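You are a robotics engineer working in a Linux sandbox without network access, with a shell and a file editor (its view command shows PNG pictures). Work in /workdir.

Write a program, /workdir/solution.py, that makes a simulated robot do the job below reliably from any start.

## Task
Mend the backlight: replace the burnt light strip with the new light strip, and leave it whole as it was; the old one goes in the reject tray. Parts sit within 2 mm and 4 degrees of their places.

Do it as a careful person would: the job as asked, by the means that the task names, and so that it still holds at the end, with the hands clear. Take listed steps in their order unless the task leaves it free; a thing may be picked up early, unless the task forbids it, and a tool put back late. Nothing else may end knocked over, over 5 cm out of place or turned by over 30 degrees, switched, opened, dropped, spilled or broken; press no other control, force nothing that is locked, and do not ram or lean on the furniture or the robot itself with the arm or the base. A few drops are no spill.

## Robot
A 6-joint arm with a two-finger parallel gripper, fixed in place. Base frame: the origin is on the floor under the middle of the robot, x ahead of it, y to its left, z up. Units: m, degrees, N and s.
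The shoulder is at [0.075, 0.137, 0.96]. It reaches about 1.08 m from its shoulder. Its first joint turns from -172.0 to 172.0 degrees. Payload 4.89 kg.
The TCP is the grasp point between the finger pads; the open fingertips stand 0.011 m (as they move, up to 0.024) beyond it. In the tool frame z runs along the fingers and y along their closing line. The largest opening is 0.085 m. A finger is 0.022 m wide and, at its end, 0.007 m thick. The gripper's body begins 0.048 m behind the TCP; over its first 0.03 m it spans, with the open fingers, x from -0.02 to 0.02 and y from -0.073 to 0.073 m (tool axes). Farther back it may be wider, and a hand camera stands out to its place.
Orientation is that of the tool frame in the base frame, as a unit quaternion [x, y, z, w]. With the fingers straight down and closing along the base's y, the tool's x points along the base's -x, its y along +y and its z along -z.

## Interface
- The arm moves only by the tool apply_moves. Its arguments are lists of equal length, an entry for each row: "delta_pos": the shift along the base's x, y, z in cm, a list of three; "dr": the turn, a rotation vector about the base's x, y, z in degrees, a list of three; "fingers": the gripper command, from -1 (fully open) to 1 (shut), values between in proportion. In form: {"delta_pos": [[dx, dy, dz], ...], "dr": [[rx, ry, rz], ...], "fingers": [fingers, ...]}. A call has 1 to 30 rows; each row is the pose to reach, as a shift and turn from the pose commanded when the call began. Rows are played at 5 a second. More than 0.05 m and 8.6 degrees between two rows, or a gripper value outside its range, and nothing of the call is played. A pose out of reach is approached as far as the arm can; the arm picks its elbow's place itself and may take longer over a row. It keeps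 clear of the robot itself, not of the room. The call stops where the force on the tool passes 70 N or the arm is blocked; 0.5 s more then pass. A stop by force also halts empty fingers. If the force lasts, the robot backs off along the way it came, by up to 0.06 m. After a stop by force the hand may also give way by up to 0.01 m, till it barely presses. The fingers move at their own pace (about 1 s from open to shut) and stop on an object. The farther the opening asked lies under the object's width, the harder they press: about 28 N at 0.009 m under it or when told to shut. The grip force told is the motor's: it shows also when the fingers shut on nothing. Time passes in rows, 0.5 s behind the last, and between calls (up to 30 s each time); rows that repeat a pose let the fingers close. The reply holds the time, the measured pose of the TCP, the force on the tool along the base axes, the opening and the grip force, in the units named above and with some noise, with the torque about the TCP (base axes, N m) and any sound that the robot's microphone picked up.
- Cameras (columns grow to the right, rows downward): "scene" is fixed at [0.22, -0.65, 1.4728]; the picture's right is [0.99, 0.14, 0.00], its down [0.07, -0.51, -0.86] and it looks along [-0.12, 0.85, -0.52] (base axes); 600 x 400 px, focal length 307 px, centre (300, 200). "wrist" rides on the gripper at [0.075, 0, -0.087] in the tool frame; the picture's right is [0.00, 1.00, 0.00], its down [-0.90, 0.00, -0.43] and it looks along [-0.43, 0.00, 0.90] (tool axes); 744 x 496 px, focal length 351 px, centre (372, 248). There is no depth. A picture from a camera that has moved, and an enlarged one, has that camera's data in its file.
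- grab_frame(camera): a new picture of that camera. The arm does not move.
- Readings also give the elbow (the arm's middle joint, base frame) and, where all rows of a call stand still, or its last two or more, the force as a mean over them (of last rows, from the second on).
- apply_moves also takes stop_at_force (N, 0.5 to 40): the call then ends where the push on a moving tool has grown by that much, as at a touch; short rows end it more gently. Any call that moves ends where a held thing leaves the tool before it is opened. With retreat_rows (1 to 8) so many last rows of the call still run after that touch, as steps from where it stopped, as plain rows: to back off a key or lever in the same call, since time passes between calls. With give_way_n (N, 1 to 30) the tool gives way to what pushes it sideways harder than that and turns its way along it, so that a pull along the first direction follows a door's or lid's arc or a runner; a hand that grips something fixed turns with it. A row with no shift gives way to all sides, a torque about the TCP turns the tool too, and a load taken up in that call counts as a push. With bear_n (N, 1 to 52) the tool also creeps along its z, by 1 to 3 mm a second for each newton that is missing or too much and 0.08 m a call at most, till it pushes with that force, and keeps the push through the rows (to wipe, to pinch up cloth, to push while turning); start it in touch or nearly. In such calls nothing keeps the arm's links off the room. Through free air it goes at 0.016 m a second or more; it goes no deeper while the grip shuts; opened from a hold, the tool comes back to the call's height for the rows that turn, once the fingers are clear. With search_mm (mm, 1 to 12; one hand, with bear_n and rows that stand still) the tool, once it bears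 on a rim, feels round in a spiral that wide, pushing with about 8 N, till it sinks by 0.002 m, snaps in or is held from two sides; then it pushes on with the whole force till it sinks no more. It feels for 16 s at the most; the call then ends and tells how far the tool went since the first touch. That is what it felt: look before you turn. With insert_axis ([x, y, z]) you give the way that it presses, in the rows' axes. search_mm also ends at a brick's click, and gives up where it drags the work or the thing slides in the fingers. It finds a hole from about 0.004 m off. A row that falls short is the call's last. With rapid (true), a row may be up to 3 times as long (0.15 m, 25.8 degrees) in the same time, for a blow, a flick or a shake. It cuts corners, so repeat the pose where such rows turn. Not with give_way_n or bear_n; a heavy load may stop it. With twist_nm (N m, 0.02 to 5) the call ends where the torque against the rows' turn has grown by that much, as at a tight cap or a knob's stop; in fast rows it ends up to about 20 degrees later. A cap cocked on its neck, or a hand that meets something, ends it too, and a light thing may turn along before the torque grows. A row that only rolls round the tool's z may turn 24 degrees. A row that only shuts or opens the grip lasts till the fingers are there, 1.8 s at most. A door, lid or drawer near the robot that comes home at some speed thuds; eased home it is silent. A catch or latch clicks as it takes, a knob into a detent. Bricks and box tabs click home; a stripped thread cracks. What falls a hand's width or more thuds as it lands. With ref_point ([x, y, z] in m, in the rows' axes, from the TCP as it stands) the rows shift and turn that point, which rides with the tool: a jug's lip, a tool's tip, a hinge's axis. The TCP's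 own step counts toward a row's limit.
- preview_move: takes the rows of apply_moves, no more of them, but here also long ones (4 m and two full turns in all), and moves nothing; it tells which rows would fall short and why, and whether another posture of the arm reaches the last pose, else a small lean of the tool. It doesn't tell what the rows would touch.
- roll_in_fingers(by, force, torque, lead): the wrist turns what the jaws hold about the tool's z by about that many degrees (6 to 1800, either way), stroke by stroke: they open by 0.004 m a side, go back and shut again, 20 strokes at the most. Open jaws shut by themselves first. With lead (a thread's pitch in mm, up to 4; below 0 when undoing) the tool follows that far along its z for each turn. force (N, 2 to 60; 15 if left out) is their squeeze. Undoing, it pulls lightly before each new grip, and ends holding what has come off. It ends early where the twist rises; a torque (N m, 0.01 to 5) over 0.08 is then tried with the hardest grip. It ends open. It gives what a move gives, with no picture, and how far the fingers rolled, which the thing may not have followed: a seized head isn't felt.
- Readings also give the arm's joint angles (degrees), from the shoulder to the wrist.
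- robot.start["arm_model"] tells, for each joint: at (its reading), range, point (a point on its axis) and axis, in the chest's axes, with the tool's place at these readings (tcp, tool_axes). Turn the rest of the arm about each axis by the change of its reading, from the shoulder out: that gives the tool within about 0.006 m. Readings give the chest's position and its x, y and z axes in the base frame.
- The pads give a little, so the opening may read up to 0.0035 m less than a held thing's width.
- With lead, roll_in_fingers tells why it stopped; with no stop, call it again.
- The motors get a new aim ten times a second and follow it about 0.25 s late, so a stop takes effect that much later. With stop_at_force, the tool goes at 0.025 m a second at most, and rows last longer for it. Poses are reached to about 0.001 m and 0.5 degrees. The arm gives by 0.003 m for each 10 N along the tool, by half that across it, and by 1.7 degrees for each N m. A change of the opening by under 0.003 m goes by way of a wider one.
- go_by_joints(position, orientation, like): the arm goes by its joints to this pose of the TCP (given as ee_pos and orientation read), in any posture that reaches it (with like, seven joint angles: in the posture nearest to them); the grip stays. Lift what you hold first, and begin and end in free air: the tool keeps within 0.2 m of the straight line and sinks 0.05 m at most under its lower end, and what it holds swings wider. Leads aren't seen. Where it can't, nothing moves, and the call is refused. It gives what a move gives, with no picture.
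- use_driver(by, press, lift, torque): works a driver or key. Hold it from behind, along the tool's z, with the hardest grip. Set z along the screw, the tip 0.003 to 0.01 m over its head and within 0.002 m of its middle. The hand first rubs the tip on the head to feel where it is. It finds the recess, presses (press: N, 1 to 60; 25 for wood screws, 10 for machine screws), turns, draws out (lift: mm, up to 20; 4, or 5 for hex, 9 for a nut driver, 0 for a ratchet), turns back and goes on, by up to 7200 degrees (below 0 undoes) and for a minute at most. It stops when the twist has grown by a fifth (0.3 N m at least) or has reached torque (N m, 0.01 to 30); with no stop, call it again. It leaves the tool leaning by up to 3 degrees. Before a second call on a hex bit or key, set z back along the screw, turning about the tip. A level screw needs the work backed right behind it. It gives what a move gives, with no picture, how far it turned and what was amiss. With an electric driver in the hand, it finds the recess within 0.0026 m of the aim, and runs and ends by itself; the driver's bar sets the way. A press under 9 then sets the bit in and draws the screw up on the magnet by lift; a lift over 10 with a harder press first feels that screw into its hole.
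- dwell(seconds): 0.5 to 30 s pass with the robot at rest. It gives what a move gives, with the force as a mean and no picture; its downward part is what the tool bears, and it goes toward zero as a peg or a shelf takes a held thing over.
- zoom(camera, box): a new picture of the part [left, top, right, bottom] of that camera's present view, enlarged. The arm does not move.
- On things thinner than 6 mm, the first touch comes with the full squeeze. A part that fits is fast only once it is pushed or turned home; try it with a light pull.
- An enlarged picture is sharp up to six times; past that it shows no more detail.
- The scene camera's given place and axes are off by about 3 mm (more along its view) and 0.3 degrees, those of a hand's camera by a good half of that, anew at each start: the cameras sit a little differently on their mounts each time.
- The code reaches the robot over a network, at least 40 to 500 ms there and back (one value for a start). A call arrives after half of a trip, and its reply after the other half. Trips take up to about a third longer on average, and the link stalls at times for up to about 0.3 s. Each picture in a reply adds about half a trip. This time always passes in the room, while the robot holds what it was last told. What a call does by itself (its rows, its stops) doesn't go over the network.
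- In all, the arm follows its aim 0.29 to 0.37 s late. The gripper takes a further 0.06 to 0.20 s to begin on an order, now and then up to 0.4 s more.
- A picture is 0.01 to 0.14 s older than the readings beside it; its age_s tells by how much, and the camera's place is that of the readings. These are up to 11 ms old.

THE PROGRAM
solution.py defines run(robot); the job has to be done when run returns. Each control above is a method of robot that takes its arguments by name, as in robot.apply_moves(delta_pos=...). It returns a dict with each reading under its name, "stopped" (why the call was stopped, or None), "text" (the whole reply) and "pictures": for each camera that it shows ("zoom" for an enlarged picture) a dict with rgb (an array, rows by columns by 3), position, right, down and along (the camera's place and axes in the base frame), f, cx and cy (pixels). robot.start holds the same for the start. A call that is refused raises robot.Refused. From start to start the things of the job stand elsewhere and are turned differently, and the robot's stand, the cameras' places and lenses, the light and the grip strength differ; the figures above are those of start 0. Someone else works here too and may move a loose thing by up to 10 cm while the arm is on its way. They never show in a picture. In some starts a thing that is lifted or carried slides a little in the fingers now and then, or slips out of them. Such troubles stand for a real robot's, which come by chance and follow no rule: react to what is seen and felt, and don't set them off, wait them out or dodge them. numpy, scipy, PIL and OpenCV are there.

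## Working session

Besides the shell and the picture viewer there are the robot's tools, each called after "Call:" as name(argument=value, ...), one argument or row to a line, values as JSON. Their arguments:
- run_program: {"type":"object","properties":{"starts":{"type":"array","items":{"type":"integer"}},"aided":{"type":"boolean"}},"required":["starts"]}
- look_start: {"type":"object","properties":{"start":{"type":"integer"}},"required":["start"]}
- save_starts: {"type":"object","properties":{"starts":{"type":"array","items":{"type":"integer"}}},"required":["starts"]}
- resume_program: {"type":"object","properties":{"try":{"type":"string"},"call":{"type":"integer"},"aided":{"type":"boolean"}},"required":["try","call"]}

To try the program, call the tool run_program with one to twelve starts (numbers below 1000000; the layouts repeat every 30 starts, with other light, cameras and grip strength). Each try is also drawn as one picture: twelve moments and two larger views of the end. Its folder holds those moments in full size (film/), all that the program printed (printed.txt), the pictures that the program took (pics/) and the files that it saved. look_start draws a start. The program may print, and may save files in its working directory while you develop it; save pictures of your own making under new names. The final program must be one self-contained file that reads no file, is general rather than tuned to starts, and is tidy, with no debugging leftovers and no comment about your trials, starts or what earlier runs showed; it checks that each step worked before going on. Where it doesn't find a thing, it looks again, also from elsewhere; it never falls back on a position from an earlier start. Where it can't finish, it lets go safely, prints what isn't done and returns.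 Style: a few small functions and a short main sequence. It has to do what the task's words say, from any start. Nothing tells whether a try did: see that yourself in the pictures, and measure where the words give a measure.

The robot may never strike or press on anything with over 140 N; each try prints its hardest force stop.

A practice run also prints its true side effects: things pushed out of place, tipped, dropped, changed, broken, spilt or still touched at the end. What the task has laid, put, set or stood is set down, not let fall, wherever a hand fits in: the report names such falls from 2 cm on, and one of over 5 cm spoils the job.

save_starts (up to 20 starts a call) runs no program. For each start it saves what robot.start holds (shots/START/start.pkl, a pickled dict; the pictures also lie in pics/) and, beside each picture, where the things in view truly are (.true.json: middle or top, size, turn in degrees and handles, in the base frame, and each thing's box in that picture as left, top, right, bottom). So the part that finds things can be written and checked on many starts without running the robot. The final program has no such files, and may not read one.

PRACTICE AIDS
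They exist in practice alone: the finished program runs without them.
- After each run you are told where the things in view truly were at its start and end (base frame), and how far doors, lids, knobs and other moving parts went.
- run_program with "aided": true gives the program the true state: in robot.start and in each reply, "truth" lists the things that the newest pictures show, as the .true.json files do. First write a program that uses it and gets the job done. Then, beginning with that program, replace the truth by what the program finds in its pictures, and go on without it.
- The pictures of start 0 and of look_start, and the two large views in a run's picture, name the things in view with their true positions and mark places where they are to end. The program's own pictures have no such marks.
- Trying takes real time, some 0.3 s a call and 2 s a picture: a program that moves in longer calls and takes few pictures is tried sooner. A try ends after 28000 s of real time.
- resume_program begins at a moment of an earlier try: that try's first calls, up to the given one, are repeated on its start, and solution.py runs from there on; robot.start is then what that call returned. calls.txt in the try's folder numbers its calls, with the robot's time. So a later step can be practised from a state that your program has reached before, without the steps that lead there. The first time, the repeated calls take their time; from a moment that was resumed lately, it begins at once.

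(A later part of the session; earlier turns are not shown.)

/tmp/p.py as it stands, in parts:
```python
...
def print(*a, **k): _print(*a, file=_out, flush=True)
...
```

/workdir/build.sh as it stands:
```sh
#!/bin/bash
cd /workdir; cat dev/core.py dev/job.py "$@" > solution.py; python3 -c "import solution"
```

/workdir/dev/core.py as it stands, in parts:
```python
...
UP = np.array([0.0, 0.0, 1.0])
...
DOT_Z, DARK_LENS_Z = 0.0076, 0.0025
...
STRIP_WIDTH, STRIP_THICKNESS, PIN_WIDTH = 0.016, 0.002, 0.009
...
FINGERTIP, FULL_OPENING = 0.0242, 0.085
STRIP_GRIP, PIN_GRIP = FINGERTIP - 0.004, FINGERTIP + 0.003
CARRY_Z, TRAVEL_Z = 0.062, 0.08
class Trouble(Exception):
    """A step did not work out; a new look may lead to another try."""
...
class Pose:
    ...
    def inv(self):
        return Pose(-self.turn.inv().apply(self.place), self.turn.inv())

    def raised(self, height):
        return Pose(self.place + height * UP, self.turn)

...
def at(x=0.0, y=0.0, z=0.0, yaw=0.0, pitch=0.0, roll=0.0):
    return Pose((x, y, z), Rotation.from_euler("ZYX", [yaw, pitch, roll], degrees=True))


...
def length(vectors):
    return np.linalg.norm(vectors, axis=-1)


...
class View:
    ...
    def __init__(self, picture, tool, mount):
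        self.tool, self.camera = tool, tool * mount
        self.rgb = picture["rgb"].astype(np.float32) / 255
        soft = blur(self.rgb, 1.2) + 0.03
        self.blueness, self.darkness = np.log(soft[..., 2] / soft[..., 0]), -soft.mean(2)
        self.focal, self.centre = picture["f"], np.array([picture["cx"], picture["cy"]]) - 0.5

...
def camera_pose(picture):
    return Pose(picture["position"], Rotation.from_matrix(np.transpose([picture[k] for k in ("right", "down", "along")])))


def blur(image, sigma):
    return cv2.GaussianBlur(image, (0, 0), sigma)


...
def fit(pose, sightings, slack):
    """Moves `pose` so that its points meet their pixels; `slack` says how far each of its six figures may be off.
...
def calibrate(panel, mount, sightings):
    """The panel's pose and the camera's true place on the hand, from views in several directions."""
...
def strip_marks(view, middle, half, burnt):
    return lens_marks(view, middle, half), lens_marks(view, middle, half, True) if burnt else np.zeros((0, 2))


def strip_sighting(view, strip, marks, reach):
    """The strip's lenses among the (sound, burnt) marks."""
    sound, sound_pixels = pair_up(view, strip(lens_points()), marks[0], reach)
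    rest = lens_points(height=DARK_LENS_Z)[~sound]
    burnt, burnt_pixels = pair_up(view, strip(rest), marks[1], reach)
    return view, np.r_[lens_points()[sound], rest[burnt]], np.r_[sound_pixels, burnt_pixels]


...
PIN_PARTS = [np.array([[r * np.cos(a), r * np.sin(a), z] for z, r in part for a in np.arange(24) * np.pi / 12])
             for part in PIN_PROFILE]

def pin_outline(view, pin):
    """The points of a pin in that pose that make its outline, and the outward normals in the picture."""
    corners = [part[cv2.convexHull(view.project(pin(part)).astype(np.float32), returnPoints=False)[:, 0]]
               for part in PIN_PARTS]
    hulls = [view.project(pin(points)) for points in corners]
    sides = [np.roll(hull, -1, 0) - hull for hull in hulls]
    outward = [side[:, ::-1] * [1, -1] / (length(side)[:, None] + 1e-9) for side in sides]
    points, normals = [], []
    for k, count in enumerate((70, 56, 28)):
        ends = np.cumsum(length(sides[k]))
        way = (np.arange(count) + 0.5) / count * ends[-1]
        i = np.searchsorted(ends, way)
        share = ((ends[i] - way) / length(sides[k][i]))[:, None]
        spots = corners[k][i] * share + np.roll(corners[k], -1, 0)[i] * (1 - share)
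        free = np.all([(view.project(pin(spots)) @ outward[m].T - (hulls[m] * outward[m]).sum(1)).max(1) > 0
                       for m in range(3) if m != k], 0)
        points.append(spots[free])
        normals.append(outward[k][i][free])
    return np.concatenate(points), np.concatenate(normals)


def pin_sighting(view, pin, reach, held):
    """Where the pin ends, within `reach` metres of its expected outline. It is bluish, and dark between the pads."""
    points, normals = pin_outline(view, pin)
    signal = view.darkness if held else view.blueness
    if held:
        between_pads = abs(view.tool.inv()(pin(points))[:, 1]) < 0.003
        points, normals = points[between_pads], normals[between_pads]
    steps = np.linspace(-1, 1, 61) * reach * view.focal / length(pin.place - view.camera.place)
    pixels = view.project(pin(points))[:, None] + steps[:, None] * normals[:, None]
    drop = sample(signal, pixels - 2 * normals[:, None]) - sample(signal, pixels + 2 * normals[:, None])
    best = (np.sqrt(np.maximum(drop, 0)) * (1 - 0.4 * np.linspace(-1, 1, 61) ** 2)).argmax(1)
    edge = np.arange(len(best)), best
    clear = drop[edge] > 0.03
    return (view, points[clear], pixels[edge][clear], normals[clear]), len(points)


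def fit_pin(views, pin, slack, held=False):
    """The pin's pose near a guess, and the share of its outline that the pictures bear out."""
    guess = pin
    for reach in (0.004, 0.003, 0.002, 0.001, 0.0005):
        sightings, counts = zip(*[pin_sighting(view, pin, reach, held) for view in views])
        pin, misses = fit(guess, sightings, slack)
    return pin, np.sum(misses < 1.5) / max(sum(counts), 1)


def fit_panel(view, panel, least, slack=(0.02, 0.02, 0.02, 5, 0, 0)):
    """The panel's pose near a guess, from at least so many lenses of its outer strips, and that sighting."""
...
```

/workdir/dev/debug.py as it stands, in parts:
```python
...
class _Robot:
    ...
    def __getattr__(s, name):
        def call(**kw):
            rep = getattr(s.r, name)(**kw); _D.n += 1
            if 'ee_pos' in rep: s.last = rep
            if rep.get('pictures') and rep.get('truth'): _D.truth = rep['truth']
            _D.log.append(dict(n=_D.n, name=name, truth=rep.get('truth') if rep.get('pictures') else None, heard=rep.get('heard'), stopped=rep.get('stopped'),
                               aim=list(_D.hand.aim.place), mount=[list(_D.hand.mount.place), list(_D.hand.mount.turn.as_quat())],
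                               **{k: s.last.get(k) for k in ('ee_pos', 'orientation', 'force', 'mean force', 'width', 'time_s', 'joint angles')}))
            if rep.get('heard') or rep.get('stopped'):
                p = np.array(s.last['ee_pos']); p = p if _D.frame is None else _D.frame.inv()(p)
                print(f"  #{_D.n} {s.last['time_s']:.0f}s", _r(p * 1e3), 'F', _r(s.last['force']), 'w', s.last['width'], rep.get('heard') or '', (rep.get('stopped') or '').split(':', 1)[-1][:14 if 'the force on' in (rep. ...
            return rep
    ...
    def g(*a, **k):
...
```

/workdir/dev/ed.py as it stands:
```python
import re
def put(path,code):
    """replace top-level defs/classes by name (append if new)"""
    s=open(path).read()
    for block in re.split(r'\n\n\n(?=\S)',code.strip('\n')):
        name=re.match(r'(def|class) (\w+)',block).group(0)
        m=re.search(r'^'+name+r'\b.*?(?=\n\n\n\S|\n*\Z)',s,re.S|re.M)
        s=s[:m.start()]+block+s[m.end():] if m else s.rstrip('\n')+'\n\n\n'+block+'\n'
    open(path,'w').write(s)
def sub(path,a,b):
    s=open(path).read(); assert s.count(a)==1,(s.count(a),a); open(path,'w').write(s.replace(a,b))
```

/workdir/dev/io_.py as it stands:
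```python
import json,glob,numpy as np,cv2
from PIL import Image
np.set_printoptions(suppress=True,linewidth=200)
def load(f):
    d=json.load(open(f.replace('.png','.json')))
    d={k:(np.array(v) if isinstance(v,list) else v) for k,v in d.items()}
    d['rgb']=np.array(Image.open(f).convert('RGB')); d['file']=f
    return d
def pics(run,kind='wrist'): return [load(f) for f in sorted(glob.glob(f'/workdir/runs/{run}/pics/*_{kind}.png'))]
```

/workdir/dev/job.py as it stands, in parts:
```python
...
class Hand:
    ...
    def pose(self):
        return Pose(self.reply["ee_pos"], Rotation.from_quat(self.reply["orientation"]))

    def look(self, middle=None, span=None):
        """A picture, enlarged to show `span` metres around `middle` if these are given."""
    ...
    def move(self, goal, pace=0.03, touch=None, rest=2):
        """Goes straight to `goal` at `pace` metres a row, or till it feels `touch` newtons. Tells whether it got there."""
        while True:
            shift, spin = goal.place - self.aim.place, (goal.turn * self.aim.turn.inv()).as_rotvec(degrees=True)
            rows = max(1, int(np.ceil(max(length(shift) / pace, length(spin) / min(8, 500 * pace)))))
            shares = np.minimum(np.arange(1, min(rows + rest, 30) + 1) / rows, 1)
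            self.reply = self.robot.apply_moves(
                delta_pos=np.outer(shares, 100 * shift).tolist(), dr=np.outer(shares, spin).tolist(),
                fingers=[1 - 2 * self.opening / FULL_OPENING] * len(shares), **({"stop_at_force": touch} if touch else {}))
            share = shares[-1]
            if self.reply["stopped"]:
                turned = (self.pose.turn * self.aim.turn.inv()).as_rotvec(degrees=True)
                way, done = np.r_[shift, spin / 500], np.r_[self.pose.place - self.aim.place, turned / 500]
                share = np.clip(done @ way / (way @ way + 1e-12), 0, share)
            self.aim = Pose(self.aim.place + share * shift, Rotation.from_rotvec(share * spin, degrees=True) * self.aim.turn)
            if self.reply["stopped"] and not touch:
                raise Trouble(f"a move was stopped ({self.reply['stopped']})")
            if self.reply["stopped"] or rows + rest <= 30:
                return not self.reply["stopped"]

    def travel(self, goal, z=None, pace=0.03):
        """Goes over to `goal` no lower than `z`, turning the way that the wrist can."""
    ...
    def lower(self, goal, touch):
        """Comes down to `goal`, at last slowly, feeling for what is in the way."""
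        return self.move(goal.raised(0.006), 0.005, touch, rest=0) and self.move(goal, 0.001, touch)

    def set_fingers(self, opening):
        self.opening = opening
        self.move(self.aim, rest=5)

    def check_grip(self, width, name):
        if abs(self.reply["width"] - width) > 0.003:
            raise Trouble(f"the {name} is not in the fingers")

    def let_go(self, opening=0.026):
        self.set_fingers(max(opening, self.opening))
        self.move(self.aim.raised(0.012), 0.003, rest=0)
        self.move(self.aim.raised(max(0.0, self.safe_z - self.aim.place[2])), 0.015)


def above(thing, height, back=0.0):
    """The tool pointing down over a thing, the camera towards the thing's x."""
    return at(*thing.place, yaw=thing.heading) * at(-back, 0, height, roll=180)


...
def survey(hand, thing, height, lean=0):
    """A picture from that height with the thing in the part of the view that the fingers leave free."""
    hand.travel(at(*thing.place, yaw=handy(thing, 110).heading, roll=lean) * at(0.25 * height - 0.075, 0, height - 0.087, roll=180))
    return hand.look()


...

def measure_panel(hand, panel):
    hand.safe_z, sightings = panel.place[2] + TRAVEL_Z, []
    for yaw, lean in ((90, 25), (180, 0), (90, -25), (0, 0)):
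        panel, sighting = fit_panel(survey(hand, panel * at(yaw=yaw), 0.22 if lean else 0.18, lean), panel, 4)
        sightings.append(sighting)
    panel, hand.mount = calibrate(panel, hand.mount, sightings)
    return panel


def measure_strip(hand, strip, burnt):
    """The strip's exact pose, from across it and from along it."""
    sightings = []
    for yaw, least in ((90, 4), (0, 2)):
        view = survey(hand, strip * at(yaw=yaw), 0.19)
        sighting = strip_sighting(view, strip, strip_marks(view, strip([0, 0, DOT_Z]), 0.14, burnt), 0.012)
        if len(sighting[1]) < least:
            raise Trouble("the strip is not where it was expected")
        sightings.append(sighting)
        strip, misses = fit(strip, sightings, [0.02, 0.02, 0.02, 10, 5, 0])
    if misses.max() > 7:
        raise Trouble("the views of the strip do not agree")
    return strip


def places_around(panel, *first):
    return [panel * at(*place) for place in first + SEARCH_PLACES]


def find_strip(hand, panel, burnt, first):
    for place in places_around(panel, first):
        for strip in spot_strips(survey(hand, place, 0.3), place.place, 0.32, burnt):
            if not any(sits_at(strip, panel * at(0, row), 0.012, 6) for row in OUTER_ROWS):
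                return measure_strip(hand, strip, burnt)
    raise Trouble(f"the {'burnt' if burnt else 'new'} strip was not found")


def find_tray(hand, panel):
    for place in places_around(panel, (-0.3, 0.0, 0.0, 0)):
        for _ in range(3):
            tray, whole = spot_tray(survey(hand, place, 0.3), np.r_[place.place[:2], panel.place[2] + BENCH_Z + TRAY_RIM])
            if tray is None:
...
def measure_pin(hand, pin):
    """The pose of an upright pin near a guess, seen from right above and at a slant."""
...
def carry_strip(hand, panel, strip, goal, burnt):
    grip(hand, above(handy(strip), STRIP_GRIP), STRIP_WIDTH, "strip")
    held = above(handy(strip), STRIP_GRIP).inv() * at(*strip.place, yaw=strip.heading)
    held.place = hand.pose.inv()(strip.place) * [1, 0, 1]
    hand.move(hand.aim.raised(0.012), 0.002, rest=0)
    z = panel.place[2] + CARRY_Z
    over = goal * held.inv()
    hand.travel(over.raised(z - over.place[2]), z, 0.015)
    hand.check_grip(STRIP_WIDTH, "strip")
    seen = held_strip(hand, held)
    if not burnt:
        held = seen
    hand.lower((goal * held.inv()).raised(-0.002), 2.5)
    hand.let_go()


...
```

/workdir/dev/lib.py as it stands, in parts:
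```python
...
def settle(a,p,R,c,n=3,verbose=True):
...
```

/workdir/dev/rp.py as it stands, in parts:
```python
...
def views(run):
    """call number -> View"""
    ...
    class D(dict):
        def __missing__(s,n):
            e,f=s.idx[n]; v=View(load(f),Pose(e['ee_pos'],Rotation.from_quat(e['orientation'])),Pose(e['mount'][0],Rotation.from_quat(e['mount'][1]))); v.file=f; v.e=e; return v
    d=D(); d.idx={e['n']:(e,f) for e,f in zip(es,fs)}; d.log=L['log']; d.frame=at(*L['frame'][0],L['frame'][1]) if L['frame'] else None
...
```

```bash
cd /workdir && cat > /tmp/t.py <<'E'
exec(open('/workdir/dev/rp.py').read())
for r in ('017_start3','017_start4','017_start7','017_start8'):
    V=views(r); o=[]
    for n,(e,f) in V.idx.items():
        d=json.load(open(f.replace('.png','.json'))); o.append((Pose(e['ee_pos'],Rotation.from_quat(e['orientation'])),camera_pose(d)))
    def res(x):
        return np.concatenate([np.r_[(c.place-T(x[:3]/1e3))*1e3-x[3:6],10*((at(0,0,0,*x[6:9]).turn*T.turn*at(0,0,0,*x[9:]).turn).inv()*c.turn).as_rotvec(degrees=True)] for T,c in o])
    s=least_squares(res,[75,0,-87,0,0,0,0,0,0,90,0,-25.5]); print(r,s.x.round(2),s.fun.reshape(-1,6).std(0).round(2)); print(open(f'runs/{r}/dbg.txt').readline().strip())
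V=views('017_start7')
for n in list(V.idx)[6:14]:
    d=json.load(open(V.idx[n][1].replace('.png','.json'))); print(n,{k:d[k] for k in d if k not in('position','right','down','along')},V[n].rgb.shape)
E
python3 /tmp/t.py
```

```text
017_start3 [ 75.02   0.04 -87.39   1.35  -0.84  -0.25   0.11   0.04  -0.05  90.04  -0.05 -25.5 ] [0.16 0.19 0.12 0.34 0.42 0.45]
panel (519.8,378.2,776.3)h134.6t0.0 mount (74.9,0.4,-86.2) (90.43,-0.25,-25.53)
017_start4 [ 75.06   0.03 -87.05  -1.18   0.26   0.07   0.02   0.02  -0.11  90.01   0.02 -25.49] [0.14 0.17 0.14 0.53 0.31 0.39]
panel (484.4,484.2,776.4)h134.9t0.0 mount (77.1,1.5,-91.7) (90.07,0.00,-25.66)
017_start7 [ 75.11  -0.04 -87.51   1.49  -0.89  -0.37  -0.15   0.08  -0.02  89.92  -0.01 -25.49] [0.13 0.19 0.12 0.45 0.33 0.44]
panel (484.2,413.7,776.3)h135.3t0.0 mount (72.6,-2.7,-84.5) (89.55,0.13,-25.36)
017_start8 [ 75.1    0.04 -87.16   0.58  -1.03   0.03   0.2    0.06  -0.02  90.1    0.02 -25.5 ] [0.16 0.22 0.16 0.47 0.4  0.7 ]
panel (519.8,590.4,776.0)h134.9t0.0 mount (73.6,-0.5,-86.6) (90.08,-0.10,-25.52)
15 {'f': 1626.1, 'cx': 353.5, 'cy': 1066.2, 'age_s': 0.033} (496, 744, 3)
17 {'f': 1877.6, 'cx': 353.3, 'cy': 135.6, 'age_s': 0.015} (496, 744, 3)
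29 {'f': 1641.4, 'cx': 355.6, 'cy': 1071.5, 'age_s': 0.015} (496, 744, 3)
31 {'f': 1864.2, 'cx': 350.7, 'cy': 139.1, 'age_s': 0.02} (496, 744, 3)
43 {'f': 350.8, 'cx': 372.0, 'cy': 248.0, 'age_s': 0.018} (496, 744, 3)
45 {'f': 350.8, 'cx': 372.0, 'cy': 248.0, 'age_s': 0.033} (496, 744, 3)
55 {'f': 350.8, 'cx': 372.0, 'cy': 248.0, 'age_s': 0.017} (496, 744, 3)
63 {'f': 350.8, 'cx': 372.0, 'cy': 248.0, 'age_s': 0.029} (496, 744, 3)
```

```bash
cd /workdir && cat > /tmp/t.py <<'E'
exec(open('/workdir/dev/rp.py').read())
S=set()
for s in (0,1,5,6,7,8,10,11):
    V=views(f'017_start{s}'); L=V.log; E=[]
    for a,b in zip(L,L[1:]):
        if a['stopped']: S.add(re.sub(r'[\d.]+','N',a['stopped']))
        if a['name']=='apply_moves' and a['mean force'] is not None and not a['stopped']: E.append(V.frame.turn.inv().apply(np.array(a['ee_pos'])-b['aim'])*1e3)
    E=np.array(E); k=len(E)//3
    print(s,[np.median(E[i*k:(i+1)*k],0).round(1) for i in range(3)],E.std(0).round(1))
print(S)
V=views('017_start5')
for a,b in zip(V.log[104:113],V.log[105:]): print(a['n'],a['name'],(V.frame.inv()(a['ee_pos'])*1e3).round(1),(V.frame.inv()(b['aim'])*1e3).round(1),a['force'])
PIN_PARTS[1]=PIN_PARTS[1][24:]; PIN_PARTS[2]=PIN_PARTS[2]*.3
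for s in range(12):
    r=f'017_start{s}'; V=views(r); out=[]
    for l in open(f'runs/{r}/dbg.txt'):
        m=re.match(r'#\d+-(\d+) held_pin was \((.*?)\)',l)
        if m:
            v=V[int(m[1])]; g=v.tool*at(*np.array(eval(m[2]))/1e3,roll=180); v.darkness=-.1/v.darkness
            pin,sh=fit_pin([v],g,[0, 0, .003, 0, 10, 0],True); q=g.inv()*pin; out.append(f'held {q.place[2]*1e3:.1f} {np.degrees(q.turn.apply(UP)[0]):.1f} {sh:.2f}|')
    print(s,*out)
E
python3 /tmp/t.py
```

```text
0 [array([ 0.2, -0. ,  0.1]), array([-0.1, -0. ,  0.6]), array([-0.1,  0.1,  1.1])] [0.6 0.8 1.3]
1 [array([-0. ,  0. ,  0.2]), array([0. , 0.2, 0.2]), array([-0.1,  0.2,  0.5])] [0.7 0.7 1.3]
5 [array([-0.1,  0. ,  0.3]), array([0.2, 0.3, 0.1]), array([0.7, 0.8, 0.1])] [0.8 0.8 0.8]
6 [array([-0.2,  0.2,  0. ]), array([-0. , -0.4, -0.1]), array([-0. , -0.3, -0.2])] [0.3 0.5 0.9]
7 [array([-0.2, -0.3,  0.1]), array([-0.2, -0.9,  0. ]), array([-0.6, -0.8, -0.2])] [0.4 0.5 0.7]
8 [array([-0.4, -0.3, -0.1]), array([ 0.2, -0.1, -0.1]), array([ 0.6, -0. , -0.4])] [0.9 0.8 1.3]
10 [array([-0.1,  0.1,  0.2]), array([-0.2, -0.5,  0.2]), array([-0.5, -0.4,  0.4])] [0.4 0.4 1.4]
11 [array([ 0. ,  0.3, -0.2]), array([ 0.1,  0.2, -0.2]), array([-0.3,  0.1,  0.3])] [0.6 0.6 1.5]
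{"stopped in row N: the force on the tool changed by as much as was asked; the commanded pose now lies on the row's line, as far along as the tool got"}
105 apply_moves [-75.2 129.9  61.1] [-77.  129.5  62. ] [1.4, -0.1, 0.9]
106 apply_moves [82.9  2.  62.2] [82.5  0.  62. ] [0.1, 0.0, -1.2]
107 grab_frame [82.9  2.  62.2] [82.5  0.  62. ] [0.1, 0.0, -1.2]
108 zoom [82.9  2.  62.2] [82.5  0.  62. ] [0.1, 0.0, -1.2]
109 apply_moves [85.   1.5 42.1] [83.3  1.  40.9] [-0.2, -0.2, -0.5]
110 apply_moves [83.6  2.8 34.4] [83.3  1.  34.9] [0.8, -0.1, 0.4]
111 apply_moves [84.1  2.  33.3] [83.3  1.  33.3] [0.2, -0.2, 0.3]
112 apply_moves [84.1  2.  33.3] [83.3  1.  33.3] [-0.1, -1.1, 0.2]
113 apply_moves [83.6  2.7 45.4] [83.3  1.  45.3] [-0.5, 0.9, -0.7]
0 held 0.7 1.2 0.84| held -0.3 1.5 0.84|
1 held 0.2 0.6 0.96| held -0.2 1.2 0.76|
2
3
4 held 0.0 0.7 0.84| held 0.1 0.5 0.80|
5 held 0.2 1.2 0.56|
6 held 0.9 2.0 0.76| held 0.3 1.3 0.84|
7 held 0.9 1.7 0.84| held -0.4 0.9 0.88|
8 held -0.0 0.8 0.80| held 0.5 1.4 0.72|
9
10 held 0.2 1.5 0.60| held -0.3 1.2 0.44|
11 held -0.3 0.9 0.92| held 0.8 1.8 0.83|
```

```bash
cd /workdir && cat > /tmp/p.py <<'E'
import sys,re; sys.path.insert(0,'dev')
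from ed import *
C='dev/core.py'; J='dev/job.py'
sub(C,'self.blueness, self.darkness = np.log(soft[..., 2] / soft[..., 0]), -soft.mean(2)','''self.blueness = np.log(soft[..., 2] / soft[..., 0])
        self.darkness = blur(0.1 / (self.rgb.mean(2) + 0.15), 1.2)''')
sub(C,'''def pin_outline(view, pin):''','''def pin_outline(view, pin, parts):''')
sub(C,'for part in PIN_PARTS]\n    hulls','for part in parts]\n    hulls')
sub(C,'for k, count in enumerate((70, 56, 28)):','for k, count in zip(range(len(parts)), (70, 56, 28)):')
sub(C,'for m in range(3) if m != k','for m in range(len(parts)) if m != k')
sub(C,'points, normals = pin_outline(view, pin)','points, normals = pin_outline(view, pin, (PIN_PARTS[0], PIN_PARTS[1][24:]) if held else PIN_PARTS)')
sub(C,'np.sum(misses < 1.5)','np.sum(misses < 4)')
sub(C,'FINGERTIP - 0.004,','FINGERTIP - 0.0065,')
put(J,'''
def measure_panel(hand, panel):
    hand.safe_z, sightings = panel.place[2] + TRAVEL_Z, []
    for x, yaw, lean in ((0, 90, 25), (0.05, 180, 0), (0, 90, -25), (-0.07, 0, 0), (0.07, 0, 0)):
        panel, sighting = fit_panel(survey(hand, panel * at(x, yaw=yaw), 0.22 if lean else 0.18, lean), panel, 3)
        sightings.append(sighting)
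    panel, hand.mount = calibrate(panel, hand.mount, sightings)
    return panel


def grip(hand, goal, width, name):
    hand.opening = width + 0.011
    if length((goal.place - hand.aim.place)[:2]) > 0.01:
        hand.travel(goal.raised(0.03))
    hand.move(goal.raised(0.025), 0.005, rest=5)
    if not hand.lower(goal, 3):
        if hand.pose.place[2] > goal.place[2] + 0.005:
            raise Trouble(f"something is in the way of the {name}")
        hand.move(hand.aim.raised(0.001), 0.001)
    hand.set_fingers(0.0)
    hand.check_grip(width, name)


def held_strip(hand, held):
    """Where the new strip sits in the fingers."""
    view, strip = hand.look(), hand.pose * held
    sighting = strip_sighting(view, strip, strip_marks(view, strip([0, 0, DOT_Z]), 0.14, False), 0.015)
    return hand.pose.inv() * fit(strip, [sighting], [0.003, 0.001, 0.002, 2, 2, 0])[0]


def held_pin(hand, held, slack):
    pin = hand.pose * held
    pin, share = fit_pin([hand.look(pin([0, 0, 0.008]), 0.03)], pin, slack, True)
    return hand.pose.inv() * pin if share > 0.6 else held


def move_pin(hand, panel, pin, hole):
    grip(hand, above(pin, PIN_GRIP), PIN_WIDTH, "pin")
    held = at(*hand.pose.inv()(pin.place) * [1, 0, 1], roll=180)
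    hand.move(hand.aim.raised(0.012), 0.001, rest=0)
    hand.travel(above(panel * at(hole), CARRY_Z), panel.place[2] + CARRY_Z, 0.015)
    hand.check_grip(PIN_WIDTH, "pin")
    seat = fit_panel(hand.look(), panel, 3, (0.003, 0.003, 0, 0.5, 0, 0))[0] * at(hole)
    slack = [0, 0, 0.003, 0, 10, 0]
    for x, y in ((0, 0), (0, 0), (1, 0), (-1, 0), (0, 1), (0, -1), (2, 0), (-2, 0)):
        hand.move((seat * held.inv()).raised(0.017), 0.005)
        held = held_pin(hand, held, slack)
        goal = seat * at(x * 0.0012, y * 0.0012) * held.inv()
        hand.settle(goal.raised(0.0105))
        hand.move(goal.raised(-0.006), 0.001, 2)
        touch = hand.pose
        hand.move(goal.raised(-0.007), 0.001, 13)
        if "snap" in hand.reply.get("heard", "") or touch.place[2] - hand.pose.place[2] > 0.0035:
            break
        held.place[2], slack = touch.place[2] - seat.place[2] - 0.0067, [0.003, 0, 0, 0, 10, 0]
    hand.let_go(0.02)
    return measure_pin(hand, panel * at(hole))
''')
sub(J,'''    def set_fingers(''','''    def settle(self, goal):
        """Comes down to `goal` again and again till the sticky joints leave the tool right over it."""
        for _ in range(6):
            self.move(goal.raised(0.004), 0.002, rest=0)
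            self.move(goal, 0.001)
            self.aim.place += 0.4 * (self.pose.place - self.aim.place)
            if length((self.pose.place - goal.place)[:2]) < 0.0005:
                break

    def set_fingers(''')
sub(J,'''            if self.reply["stopped"] and not touch:
''','''            if "measured one" in (self.reply["stopped"] or ""):
                self.aim = self.pose
            if self.reply["stopped"] and "as was asked" not in self.reply["stopped"]:
''')
sub(J,'''    z = panel.place[2] + CARRY_Z
    over''','''    z = panel.place[2] + (0.049 if burnt else 0.044)
    over''')
E
python3 /tmp/p.py; ./build.sh dev/debug.py; cat > rep.sh <<'E'
#!/bin/bash
# rep.sh NNN pattern
cd /workdir; for r in $(ls -dv runs/$1_*); do echo "== $r"; grep -E "$2" $r/dbg.txt | sed -e 's/; the commanded pose.*//' | cut -c1-${3:-170}; done
E
chmod +x rep.sh
```

```text
(no output)
```

Call:
run_program(
  starts=[12,13,14,15,16,17,18,19,20,21,22,23],
  aided=true,
)

```text
start 12: the program ran to its end; ended at 354 s after 177 calls; force stops 0; side effects: none; picture: runs/018_start12/film.png
truly, at the start (base frame, m): light strip middle [0.442, 0.442, 0.779], turned -45.0 degrees; new light strip middle [0.304, 0.665, 0.757], turned 45.0 degrees; light strip middle [0.527, 0.527, 0.779], turned -45.0 degrees; support pin middle [0.5, 0.384, 0.783], turned -45.0 degrees; support pin middle [0.543, 0.426, 0.783], turned -45.0 degrees; support pin middle [0.585, 0.468, 0.783], turned -45.0 degrees; burnt light strip middle [0.484, 0.484, 0.779], turned -45.0 degrees; reject tray top [0.707, 0.251, 0.744], turned -50.0 degrees; reject tray middle [0.707, 0.251, 0.753], turned -50.0 degrees; green plug middle [0.706, 0.098, 0.745], turned -45.0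 degrees; yellow plug middle [0.738, 0.066, 0.745], turned -45.0 degrees; green loom middle [0.789, 0.18, 0.743]; backlight panel middle [0.484, 0.484, 0.769], turned -45.0 degrees; red plug middle [0.769, 0.034, 0.745], turned -45.0 degrees; yellow loom middle [0.82, 0.148, 0.743]
truly, at the end (base frame, m): light strip middle [0.442, 0.441, 0.779], turned -45.0 degrees; new light strip middle [0.484, 0.484, 0.779], turned -45.0 degrees; light strip middle [0.526, 0.526, 0.779], turned -45.0 degrees; support pin middle [0.542, 0.426, 0.782], turned -45.0 degrees; burnt light strip middle [0.706, 0.255, 0.749], turned 40.0 degrees; reject tray top [0.707, 0.251, 0.744], turned -50.0 degrees; reject tray middle [0.707, 0.251, 0.753], turned -50.0 degrees; green loom middle [0.789, 0.18, 0.743]; green plug middle [0.706, 0.098, 0.745], turned -45.0 degrees; yellow loom middle [0.82, 0.148, 0.743]; green plug middle [0.871, 0.263, 0.745], turned -45.0 degrees; yellow plug middle [0.738, 0.066, 0.745], turned -45.0 degrees; yellow plug middle [0.903, 0.231, 0.745], turned -45.0 degrees; red loom middle [0.852, 0.117, 0.743]; red plug middle [0.769, 0.034, 0.745], turned -45.0 degrees; red plug middle [0.935, 0.199, 0.745], turned -45.0 degrees

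start 13: the program ran to its end; ended at 335 s after 190 calls; force stops 0; side effects: none; picture: runs/018_start13/film.png
truly, at the start (base frame, m): light strip middle [0.407, 0.407, 0.779], turned -45.0 degrees; new light strip middle [0.269, 0.629, 0.757], turned 45.0 degrees; light strip middle [0.491, 0.492, 0.779], turned -45.0 degrees; support pin middle [0.465, 0.348, 0.783], turned -45.0 degrees; support pin middle [0.507, 0.391, 0.783], turned -45.0 degrees; support pin middle [0.55, 0.433, 0.783], turned -45.0 degrees; burnt light strip middle [0.449, 0.449, 0.779], turned -45.0 degrees; reject tray top [0.653, 0.254, 0.744], turned -52.0 degrees; green plug middle [0.67, 0.062, 0.745], turned -45.0 degrees; yellow plug middle [0.702, 0.031, 0.745], turned -45.0 degrees; red plug middle [0.734, -0.001, 0.745], turned -45.0 degrees; green loom middle [0.753, 0.145, 0.743]; reject tray middle [0.653, 0.254, 0.753], turned -52.0 degrees; yellow loom middle [0.785, 0.113, 0.743]; red loom middle [0.817, 0.081, 0.743]; green plug middle [0.836, 0.228, 0.745], turned -45.0 degrees
truly, at the end (base frame, m): light strip middle [0.407, 0.407, 0.779], turned -45.0 degrees; new light strip middle [0.449, 0.449, 0.779], turned -45.0 degrees; light strip middle [0.491, 0.492, 0.779], turned -45.0 degrees; support pin middle [0.507, 0.391, 0.782], turned -45.0 degrees; burnt light strip middle [0.653, 0.254, 0.749], turned 37.0 degrees; reject tray top [0.653, 0.254, 0.744], turned -52.0 degrees; reject tray middle [0.653, 0.254, 0.753], turned -52.0 degrees; green loom middle [0.753, 0.145, 0.743]; green plug middle [0.836, 0.228, 0.745], turned -45.0 degrees; green plug middle [0.67, 0.062, 0.745], turned -45.0 degrees; yellow loom middle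 [0.785, 0.113, 0.743]; yellow plug middle [0.868, 0.196, 0.745], turned -45.0 degrees; yellow plug middle [0.702, 0.031, 0.745], turned -45.0 degrees; red loom middle [0.817, 0.081, 0.743]; red plug middle [0.899, 0.164, 0.745], turned -45.0 degrees; backlight panel middle [0.449, 0.449, 0.769], turned -45.0 degrees

start 14: the program ran to its end; ended at 318 s after 182 calls; force stops 0; side effects: none; picture: runs/018_start14/film.png
truly, at the start (base frame, m): light strip middle [0.548, 0.477, 0.779], turned -45.0 degrees; new light strip middle [0.41, 0.7, 0.757], turned 45.0 degrees; light strip middle [0.633, 0.562, 0.779], turned -45.0 degrees; support pin middle [0.49, 0.536, 0.783], turned -45.0 degrees; support pin middle [0.532, 0.578, 0.783], turned -45.0 degrees; support pin middle [0.575, 0.62, 0.783], turned -45.0 degrees; burnt light strip middle [0.59, 0.52, 0.779], turned -45.0 degrees; reject tray top [0.815, 0.311, 0.744], turned -56.0 degrees; green plug middle [0.812, 0.133, 0.745], turned -45.0 degrees; yellow plug middle [0.844, 0.101, 0.745], turned -45.0 degrees; red plug middle [0.875, 0.069, 0.745], turned -45.0 degrees
truly, at the end (base frame, m): light strip middle [0.548, 0.477, 0.779], turned -45.0 degrees; new light strip middle [0.59, 0.52, 0.779], turned -45.0 degrees; light strip middle [0.633, 0.562, 0.779], turned -45.0 degrees; support pin middle [0.49, 0.536, 0.783], turned -45.0 degrees; support pin middle [0.532, 0.578, 0.782], turned -45.0 degrees; support pin middle [0.649, 0.461, 0.782], turned -45.0 degrees; support pin middle [0.575, 0.62, 0.783], turned -45.0 degrees; burnt light strip middle [0.815, 0.314, 0.749], turned 34.0 degrees; reject tray top [0.815, 0.311, 0.744], turned -56.0 degrees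; reject tray middle [0.815, 0.311, 0.753], turned -56.0 degrees; green loom middle [0.895, 0.215, 0.743]; green plug middle [0.977, 0.298, 0.745], turned -45.0 degrees; yellow loom middle [0.926, 0.184, 0.743]; green plug middle [0.812, 0.133, 0.745], turned -45.0 degrees; yellow plug middle [1.009, 0.267, 0.745], turned -45.0 degrees; red loom middle [0.958, 0.152, 0.743]

start 15: the program ran to its end; ended at 371 s after 179 calls; force stops 0; side effects: none; picture: runs/018_start15/film.png
truly, at the start (base frame, m): light strip middle [0.442, 0.442, 0.779], turned -45.0 degrees; new light strip middle [0.304, 0.665, 0.757], turned 45.0 degrees; light strip middle [0.527, 0.527, 0.779], turned -45.0 degrees; support pin middle [0.384, 0.5, 0.783], turned -45.0 degrees; support pin middle [0.5, 0.384, 0.783], turned -45.0 degrees; support pin middle [0.426, 0.543, 0.783], turned -45.0 degrees; support pin middle [0.543, 0.426, 0.783], turned -45.0 degrees; support pin middle [0.468, 0.585, 0.783], turned -45.0 degrees; burnt light strip middle [0.484, 0.484, 0.779], turned -45.0 degrees; reject tray top [0.734, 0.281, 0.744], turned -39.0 degrees; backlight panel middle [0.484, 0.484, 0.769], turned -45.0 degrees
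truly, at the end (base frame, m): light strip middle [0.442, 0.442, 0.779], turned -45.0 degrees; new light strip middle [0.484, 0.485, 0.779], turned -45.0 degrees; light strip middle [0.527, 0.527, 0.779], turned -45.0 degrees; support pin middle [0.543, 0.426, 0.782], turned -87.0 degrees; burnt light strip middle [0.734, 0.284, 0.749], turned 51.0 degrees; reject tray top [0.735, 0.281, 0.744], turned -39.0 degrees; reject tray middle [0.735, 0.281, 0.753], turned -39.0 degrees; green loom middle [0.789, 0.18, 0.743]; green plug middle [0.871, 0.263, 0.745], turned -45.0 degrees; yellow loom middle [0.82, 0.148, 0.743]; green plug middle [0.706, 0.098, 0.745], turned -45.0 degrees; red loom middle [0.852, 0.117, 0.743]; yellow plug middle [0.738, 0.066, 0.745], turned -45.0 degrees; red plug middle [0.769, 0.034, 0.745], turned -45.0 degrees; backlight panel middle [0.484, 0.484, 0.769], turned -45.0 degrees; leaflet middle [0.627, 0.67, 0.883], turned -44.0 degrees

start 16: the program ran to its end; ended at 322 s after 183 calls; force stops 0; side effects: none; picture: runs/018_start16/film.png
truly, at the start (base frame, m): light strip middle [0.477, 0.548, 0.779], turned -45.0 degrees; new light strip middle [0.339, 0.771, 0.757], turned 45.0 degrees; light strip middle [0.562, 0.633, 0.779], turned -45.0 degrees; support pin middle [0.419, 0.606, 0.783], turned -45.0 degrees; support pin middle [0.536, 0.49, 0.783], turned -45.0 degrees; support pin middle [0.461, 0.649, 0.783], turned -45.0 degrees; support pin middle [0.578, 0.532, 0.783], turned -45.0 degrees; support pin middle [0.62, 0.575, 0.783], turned -45.0 degrees; burnt light strip middle [0.52, 0.59, 0.779], turned -45.0 degrees; reject tray top [0.771, 0.396, 0.744], turned -34.0 degrees
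truly, at the end (base frame, m): light strip middle [0.477, 0.548, 0.779], turned -45.0 degrees; new light strip middle [0.52, 0.591, 0.779], turned -45.0 degrees; light strip middle [0.562, 0.633, 0.779], turned -45.0 degrees; support pin middle [0.578, 0.532, 0.782], turned -45.0 degrees; burnt light strip middle [0.772, 0.399, 0.749], turned 56.0 degrees; reject tray top [0.772, 0.396, 0.744], turned -34.0 degrees; reject tray middle [0.772, 0.396, 0.753], turned -34.0 degrees; green loom middle [0.824, 0.286, 0.743]; yellow loom middle [0.856, 0.255, 0.743]; yellow plug middle [0.938, 0.337, 0.745], turned -45.0 degrees; green plug middle [0.741, 0.204, 0.745], turned -45.0 degrees; red loom middle [0.887, 0.223, 0.743]; red plug middle [0.97, 0.305, 0.745], turned -45.0 degrees; yellow plug middle [0.773, 0.172, 0.745], turned -45.0 degrees; red plug middle [0.805, 0.14, 0.745], turned -45.0 degrees; backlight panel middle [0.52, 0.591, 0.769], turned -45.0 degrees

start 17: the program ran to its end; ended at 321 s after 178 calls; force stops 0; side effects: none; picture: runs/018_start17/film.png
truly, at the start (base frame, m): light strip middle [0.548, 0.477, 0.779], turned -45.0 degrees; new light strip middle [0.41, 0.7, 0.757], turned 45.0 degrees; light strip middle [0.633, 0.562, 0.779], turned -45.0 degrees; support pin middle [0.49, 0.536, 0.783], turned -45.0 degrees; support pin middle [0.606, 0.419, 0.783], turned -45.0 degrees; support pin middle [0.532, 0.578, 0.783], turned -45.0 degrees; support pin middle [0.649, 0.461, 0.783], turned -45.0 degrees; support pin middle [0.575, 0.62, 0.783], turned -45.0 degrees; support pin middle [0.691, 0.504, 0.783], turned -45.0 degrees; burnt light strip middle [0.59, 0.52, 0.779], turned -45.0 degrees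; reject tray top [0.831, 0.375, 0.744], turned -42.0 degrees; backlight panel middle [0.59, 0.52, 0.769], turned -45.0 degrees
truly, at the end (base frame, m): light strip middle [0.548, 0.477, 0.779], turned -45.0 degrees; new light strip middle [0.59, 0.52, 0.779], turned -45.0 degrees; light strip middle [0.633, 0.562, 0.779], turned -45.0 degrees; support pin middle [0.649, 0.461, 0.783], turned -44.0 degrees; burnt light strip middle [0.832, 0.375, 0.749], turned 48.0 degrees; reject tray top [0.831, 0.375, 0.744], turned -42.0 degrees; reject tray middle [0.831, 0.375, 0.753], turned -42.0 degrees; green plug middle [0.977, 0.298, 0.745], turned -45.0 degrees; green loom middle [0.895, 0.215, 0.743]; yellow plug middle [1.009, 0.267, 0.745], turned -45.0 degrees; yellow loom middle [0.926, 0.184, 0.743]; green plug middle [0.812, 0.133, 0.745], turned -45.0 degrees; red plug middle [1.041, 0.235, 0.745], turned -45.0 degrees; red loom middle [0.958, 0.152, 0.743]; backlight panel middle [0.59, 0.52, 0.769], turned -45.0 degrees; leaflet middle [0.743, 0.689, 0.883], turned -47.0 degrees

start 18: the program ran to its end; ended at 349 s after 186 calls; force stops 0; side effects: none; picture: runs/018_start18/film.png
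truly, at the start (base frame, m): light strip middle [0.477, 0.407, 0.779], turned -45.0 degrees; new light strip middle [0.339, 0.629, 0.757], turned 45.0 degrees; light strip middle [0.562, 0.491, 0.779], turned -45.0 degrees; support pin middle [0.419, 0.465, 0.783], turned -45.0 degrees; support pin middle [0.536, 0.348, 0.783], turned -45.0 degrees; support pin middle [0.461, 0.507, 0.783], turned -45.0 degrees; support pin middle [0.578, 0.391, 0.783], turned -45.0 degrees; support pin middle [0.504, 0.55, 0.783], turned -45.0 degrees; support pin middle [0.62, 0.433, 0.783], turned -45.0 degrees; burnt light strip middle [0.52, 0.449, 0.779], turned -45.0 degrees; reject tray top [0.772, 0.297, 0.744], turned -44.0 degrees; backlight panel middle [0.52, 0.449, 0.769], turned -45.0 degrees
truly, at the end (base frame, m): light strip middle [0.477, 0.407, 0.779], turned -45.0 degrees; new light strip middle [0.52, 0.449, 0.779], turned -45.0 degrees; light strip middle [0.562, 0.491, 0.779], turned -45.0 degrees; support pin middle [0.578, 0.391, 0.782], turned -45.0 degrees; burnt light strip middle [0.772, 0.297, 0.749], turned 46.0 degrees; reject tray top [0.772, 0.297, 0.744], turned -44.0 degrees; reject tray middle [0.772, 0.297, 0.753], turned -44.0 degrees; green plug middle [0.907, 0.228, 0.745], turned -45.0 degrees; green loom middle [0.824, 0.145, 0.743]; yellow plug middle [0.938, 0.196, 0.745], turned -45.0 degrees; yellow loom middle [0.856, 0.113, 0.743]; green plug middle [0.741, 0.062, 0.745], turned -45.0 degrees; red plug middle [0.97, 0.164, 0.745], turned -45.0 degrees; red loom middle [0.887, 0.081, 0.743]; yellow plug middle [0.773, 0.03, 0.745], turned -45.0 degrees; leaflet middle [0.685, 0.614, 0.883], turned -45.0 degrees

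start 19: the program ran to its end; ended at 332 s after 182 calls; force stops 0; side effects: none; picture: runs/018_start19/film.png
truly, at the start (base frame, m): light strip middle [0.406, 0.477, 0.779], turned -45.0 degrees; new light strip middle [0.269, 0.7, 0.757], turned 45.0 degrees; light strip middle [0.491, 0.562, 0.779], turned -45.0 degrees; support pin middle [0.348, 0.536, 0.783], turned -45.0 degrees; support pin middle [0.391, 0.578, 0.783], turned -45.0 degrees; support pin middle [0.507, 0.461, 0.783], turned -45.0 degrees; support pin middle [0.433, 0.621, 0.783], turned -45.0 degrees; support pin middle [0.55, 0.504, 0.783], turned -45.0 degrees; burnt light strip middle [0.449, 0.52, 0.779], turned -45.0 degrees; reject tray top [0.678, 0.339, 0.744], turned -49.0 degrees; backlight panel middle [0.449, 0.52, 0.769], turned -45.0 degrees
truly, at the end (base frame, m): light strip middle [0.406, 0.477, 0.779], turned -45.0 degrees; new light strip middle [0.449, 0.52, 0.779], turned -45.0 degrees; light strip middle [0.491, 0.562, 0.779], turned -45.0 degrees; support pin middle [0.507, 0.461, 0.782], turned -44.0 degrees; burnt light strip middle [0.68, 0.34, 0.749], turned 41.0 degrees; reject tray top [0.678, 0.338, 0.744], turned -49.0 degrees; reject tray middle [0.678, 0.338, 0.753], turned -49.0 degrees; green loom middle [0.753, 0.216, 0.743]; green plug middle [0.836, 0.299, 0.745], turned -45.0 degrees; yellow loom middle [0.785, 0.184, 0.743]; yellow plug middle [0.868, 0.267, 0.745], turned -45.0 degrees; green plug middle [0.67, 0.133, 0.745], turned -45.0 degrees; red loom middle [0.817, 0.152, 0.743]; yellow plug middle [0.702, 0.101, 0.745], turned -45.0 degrees; red plug middle [0.734, 0.069, 0.745], turned -45.0 degrees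; backlight panel middle [0.449, 0.52, 0.769], turned -45.0 degrees

start 20: the program ran to its end; ended at 355 s after 180 calls; force stops 0; side effects: none; picture: runs/018_start20/film.png
truly, at the start (base frame, m): light strip middle [0.548, 0.477, 0.779], turned -45.0 degrees; new light strip middle [0.41, 0.7, 0.757], turned 45.0 degrees; light strip middle [0.633, 0.562, 0.779], turned -45.0 degrees; support pin middle [0.606, 0.419, 0.783], turned -45.0 degrees; support pin middle [0.649, 0.462, 0.783], turned -45.0 degrees; burnt light strip middle [0.59, 0.52, 0.779], turned -45.0 degrees; reject tray top [0.816, 0.294, 0.744], turned -36.0 degrees; green plug middle [0.812, 0.133, 0.745], turned -45.0 degrees
truly, at the end (base frame, m): light strip middle [0.548, 0.477, 0.779], turned -45.0 degrees; new light strip middle [0.591, 0.52, 0.779], turned -45.0 degrees; light strip middle [0.633, 0.562, 0.779], turned -45.0 degrees; support pin middle [0.649, 0.462, 0.782], turned -45.0 degrees; burnt light strip middle [0.815, 0.298, 0.749], turned 54.0 degrees; reject tray top [0.816, 0.294, 0.744], turned -36.0 degrees; reject tray middle [0.816, 0.294, 0.753], turned -36.0 degrees; green loom middle [0.895, 0.216, 0.743]; green plug middle [0.977, 0.299, 0.745], turned -45.0 degrees; yellow loom middle [0.926, 0.184, 0.743]; green plug middle [0.812, 0.133, 0.745], turned -45.0 degrees; yellow plug middle [1.009, 0.267, 0.745], turned -45.0 degrees; yellow plug middle [0.844, 0.101, 0.745], turned -45.0 degrees; red loom middle [0.958, 0.152, 0.743]; red plug middle [1.041, 0.235, 0.745], turned -45.0 degrees; red plug middle [0.875, 0.069, 0.745], turned -45.0 degrees

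start 21: the program ran to its end; ended at 304 s after 180 calls; force stops 0; side effects: none; picture: runs/018_start21/film.png
truly, at the start (base frame, m): light strip middle [0.548, 0.477, 0.779], turned -45.0 degrees; new light strip middle [0.41, 0.7, 0.757], turned 45.0 degrees; light strip middle [0.633, 0.562, 0.779], turned -45.0 degrees; support pin middle [0.606, 0.419, 0.783], turned -45.0 degrees; support pin middle [0.649, 0.462, 0.783], turned -45.0 degrees; support pin middle [0.691, 0.504, 0.783], turned -45.0 degrees; burnt light strip middle [0.59, 0.52, 0.779], turned -45.0 degrees; reject tray top [0.831, 0.319, 0.744], turned -36.0 degrees; green plug middle [0.812, 0.133, 0.745], turned -45.0 degrees
truly, at the end (base frame, m): light strip middle [0.548, 0.477, 0.779], turned -45.0 degrees; new light strip middle [0.59, 0.52, 0.779], turned -45.0 degrees; light strip middle [0.633, 0.562, 0.779], turned -45.0 degrees; support pin middle [0.648, 0.461, 0.782], turned -44.0 degrees; burnt light strip middle [0.83, 0.322, 0.749], turned 54.0 degrees; reject tray top [0.831, 0.319, 0.744], turned -36.0 degrees; reject tray middle [0.831, 0.319, 0.753], turned -36.0 degrees; green loom middle [0.895, 0.216, 0.743]; yellow loom middle [0.926, 0.184, 0.743]; green plug middle [0.812, 0.133, 0.745], turned -45.0 degrees; red loom middle [0.958, 0.152, 0.743]; yellow plug middle [0.844, 0.101, 0.745], turned -45.0 degrees; red plug middle [1.041, 0.235, 0.745], turned -45.0 degrees; red plug middle [0.875, 0.069, 0.745], turned -45.0 degrees; backlight panel middle [0.59, 0.52, 0.769], turned -45.0 degrees; leaflet middle [0.75, 0.688, 0.883], turned -46.0 degrees

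start 22: the program ran to its end; ended at 341 s after 177 calls; force stops 0; side effects: none; picture: runs/018_start22/film.png
truly, at the start (base frame, m): light strip middle [0.442, 0.513, 0.779], turned -45.0 degrees; new light strip middle [0.304, 0.735, 0.757], turned 45.0 degrees; light strip middle [0.527, 0.598, 0.779], turned -45.0 degrees; support pin middle [0.383, 0.571, 0.783], turned -45.0 degrees; support pin middle [0.5, 0.454, 0.783], turned -45.0 degrees; support pin middle [0.426, 0.613, 0.783], turned -45.0 degrees; support pin middle [0.543, 0.497, 0.783], turned -45.0 degrees; support pin middle [0.468, 0.656, 0.783], turned -45.0 degrees; support pin middle [0.585, 0.539, 0.783], turned -45.0 degrees; burnt light strip middle [0.484, 0.555, 0.779], turned -45.0 degrees; reject tray top [0.701, 0.324, 0.744], turned -48.0 degrees; backlight panel middle [0.484, 0.555, 0.769], turned -45.0 degrees
truly, at the end (base frame, m): light strip middle [0.442, 0.513, 0.779], turned -45.0 degrees; new light strip middle [0.485, 0.555, 0.779], turned -45.0 degrees; light strip middle [0.527, 0.598, 0.779], turned -45.0 degrees; support pin middle [0.543, 0.497, 0.782], turned -45.0 degrees; burnt light strip middle [0.704, 0.328, 0.749], turned 42.0 degrees; reject tray top [0.701, 0.324, 0.744], turned -48.0 degrees; reject tray middle [0.701, 0.324, 0.753], turned -48.0 degrees; green loom middle [0.789, 0.251, 0.743]; green plug middle [0.706, 0.168, 0.745], turned -45.0 degrees; yellow loom middle [0.82, 0.219, 0.743]; green plug middle [0.871, 0.334, 0.745], turned -45.0 degrees; yellow plug middle [0.737, 0.137, 0.745], turned -45.0 degrees; yellow plug middle [0.903, 0.302, 0.745], turned -45.0 degrees; red loom middle [0.852,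 0.188, 0.743]; red plug middle [0.769, 0.105, 0.745], turned -45.0 degrees; red plug middle [0.935, 0.27, 0.745], turned -45.0 degrees

start 23: the program ran to its end; ended at 324 s after 186 calls; force stops 0; side effects: none; picture: runs/018_start23/film.png
truly, at the start (base frame, m): light strip middle [0.583, 0.513, 0.779], turned -45.0 degrees; new light strip middle [0.445, 0.735, 0.757], turned 45.0 degrees; light strip middle [0.668, 0.598, 0.779], turned -45.0 degrees; support pin middle [0.525, 0.571, 0.783], turned -45.0 degrees; support pin middle [0.567, 0.614, 0.783], turned -45.0 degrees; support pin middle [0.61, 0.656, 0.783], turned -45.0 degrees; burnt light strip middle [0.626, 0.555, 0.779], turned -45.0 degrees; reject tray top [0.843, 0.353, 0.744], turned -49.0 degrees
truly, at the end (base frame, m): light strip middle [0.583, 0.513, 0.779], turned -45.0 degrees; new light strip middle [0.625, 0.555, 0.779], turned -45.0 degrees; light strip middle [0.668, 0.598, 0.779], turned -45.0 degrees; support pin middle [0.684, 0.497, 0.782], turned -45.0 degrees; burnt light strip middle [0.844, 0.355, 0.749], turned 40.0 degrees; reject tray top [0.843, 0.353, 0.744], turned -49.0 degrees; reject tray middle [0.843, 0.353, 0.753], turned -49.0 degrees; green loom middle [0.93, 0.251, 0.743]; green plug middle [1.013, 0.334, 0.745], turned -45.0 degrees; yellow loom middle [0.962, 0.219, 0.743]; green plug middle [0.847, 0.168, 0.745], turned -45.0 degrees; yellow plug middle [1.044, 0.302, 0.745], turned -45.0 degrees; yellow plug middle [0.879, 0.137, 0.745], turned -45.0 degrees; red loom middle [0.993, 0.188, 0.743]; red plug middle [1.076, 0.27, 0.745], turned -45.0 degrees; red plug middle [0.911, 0.105, 0.745], turned -45.0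 degrees
```

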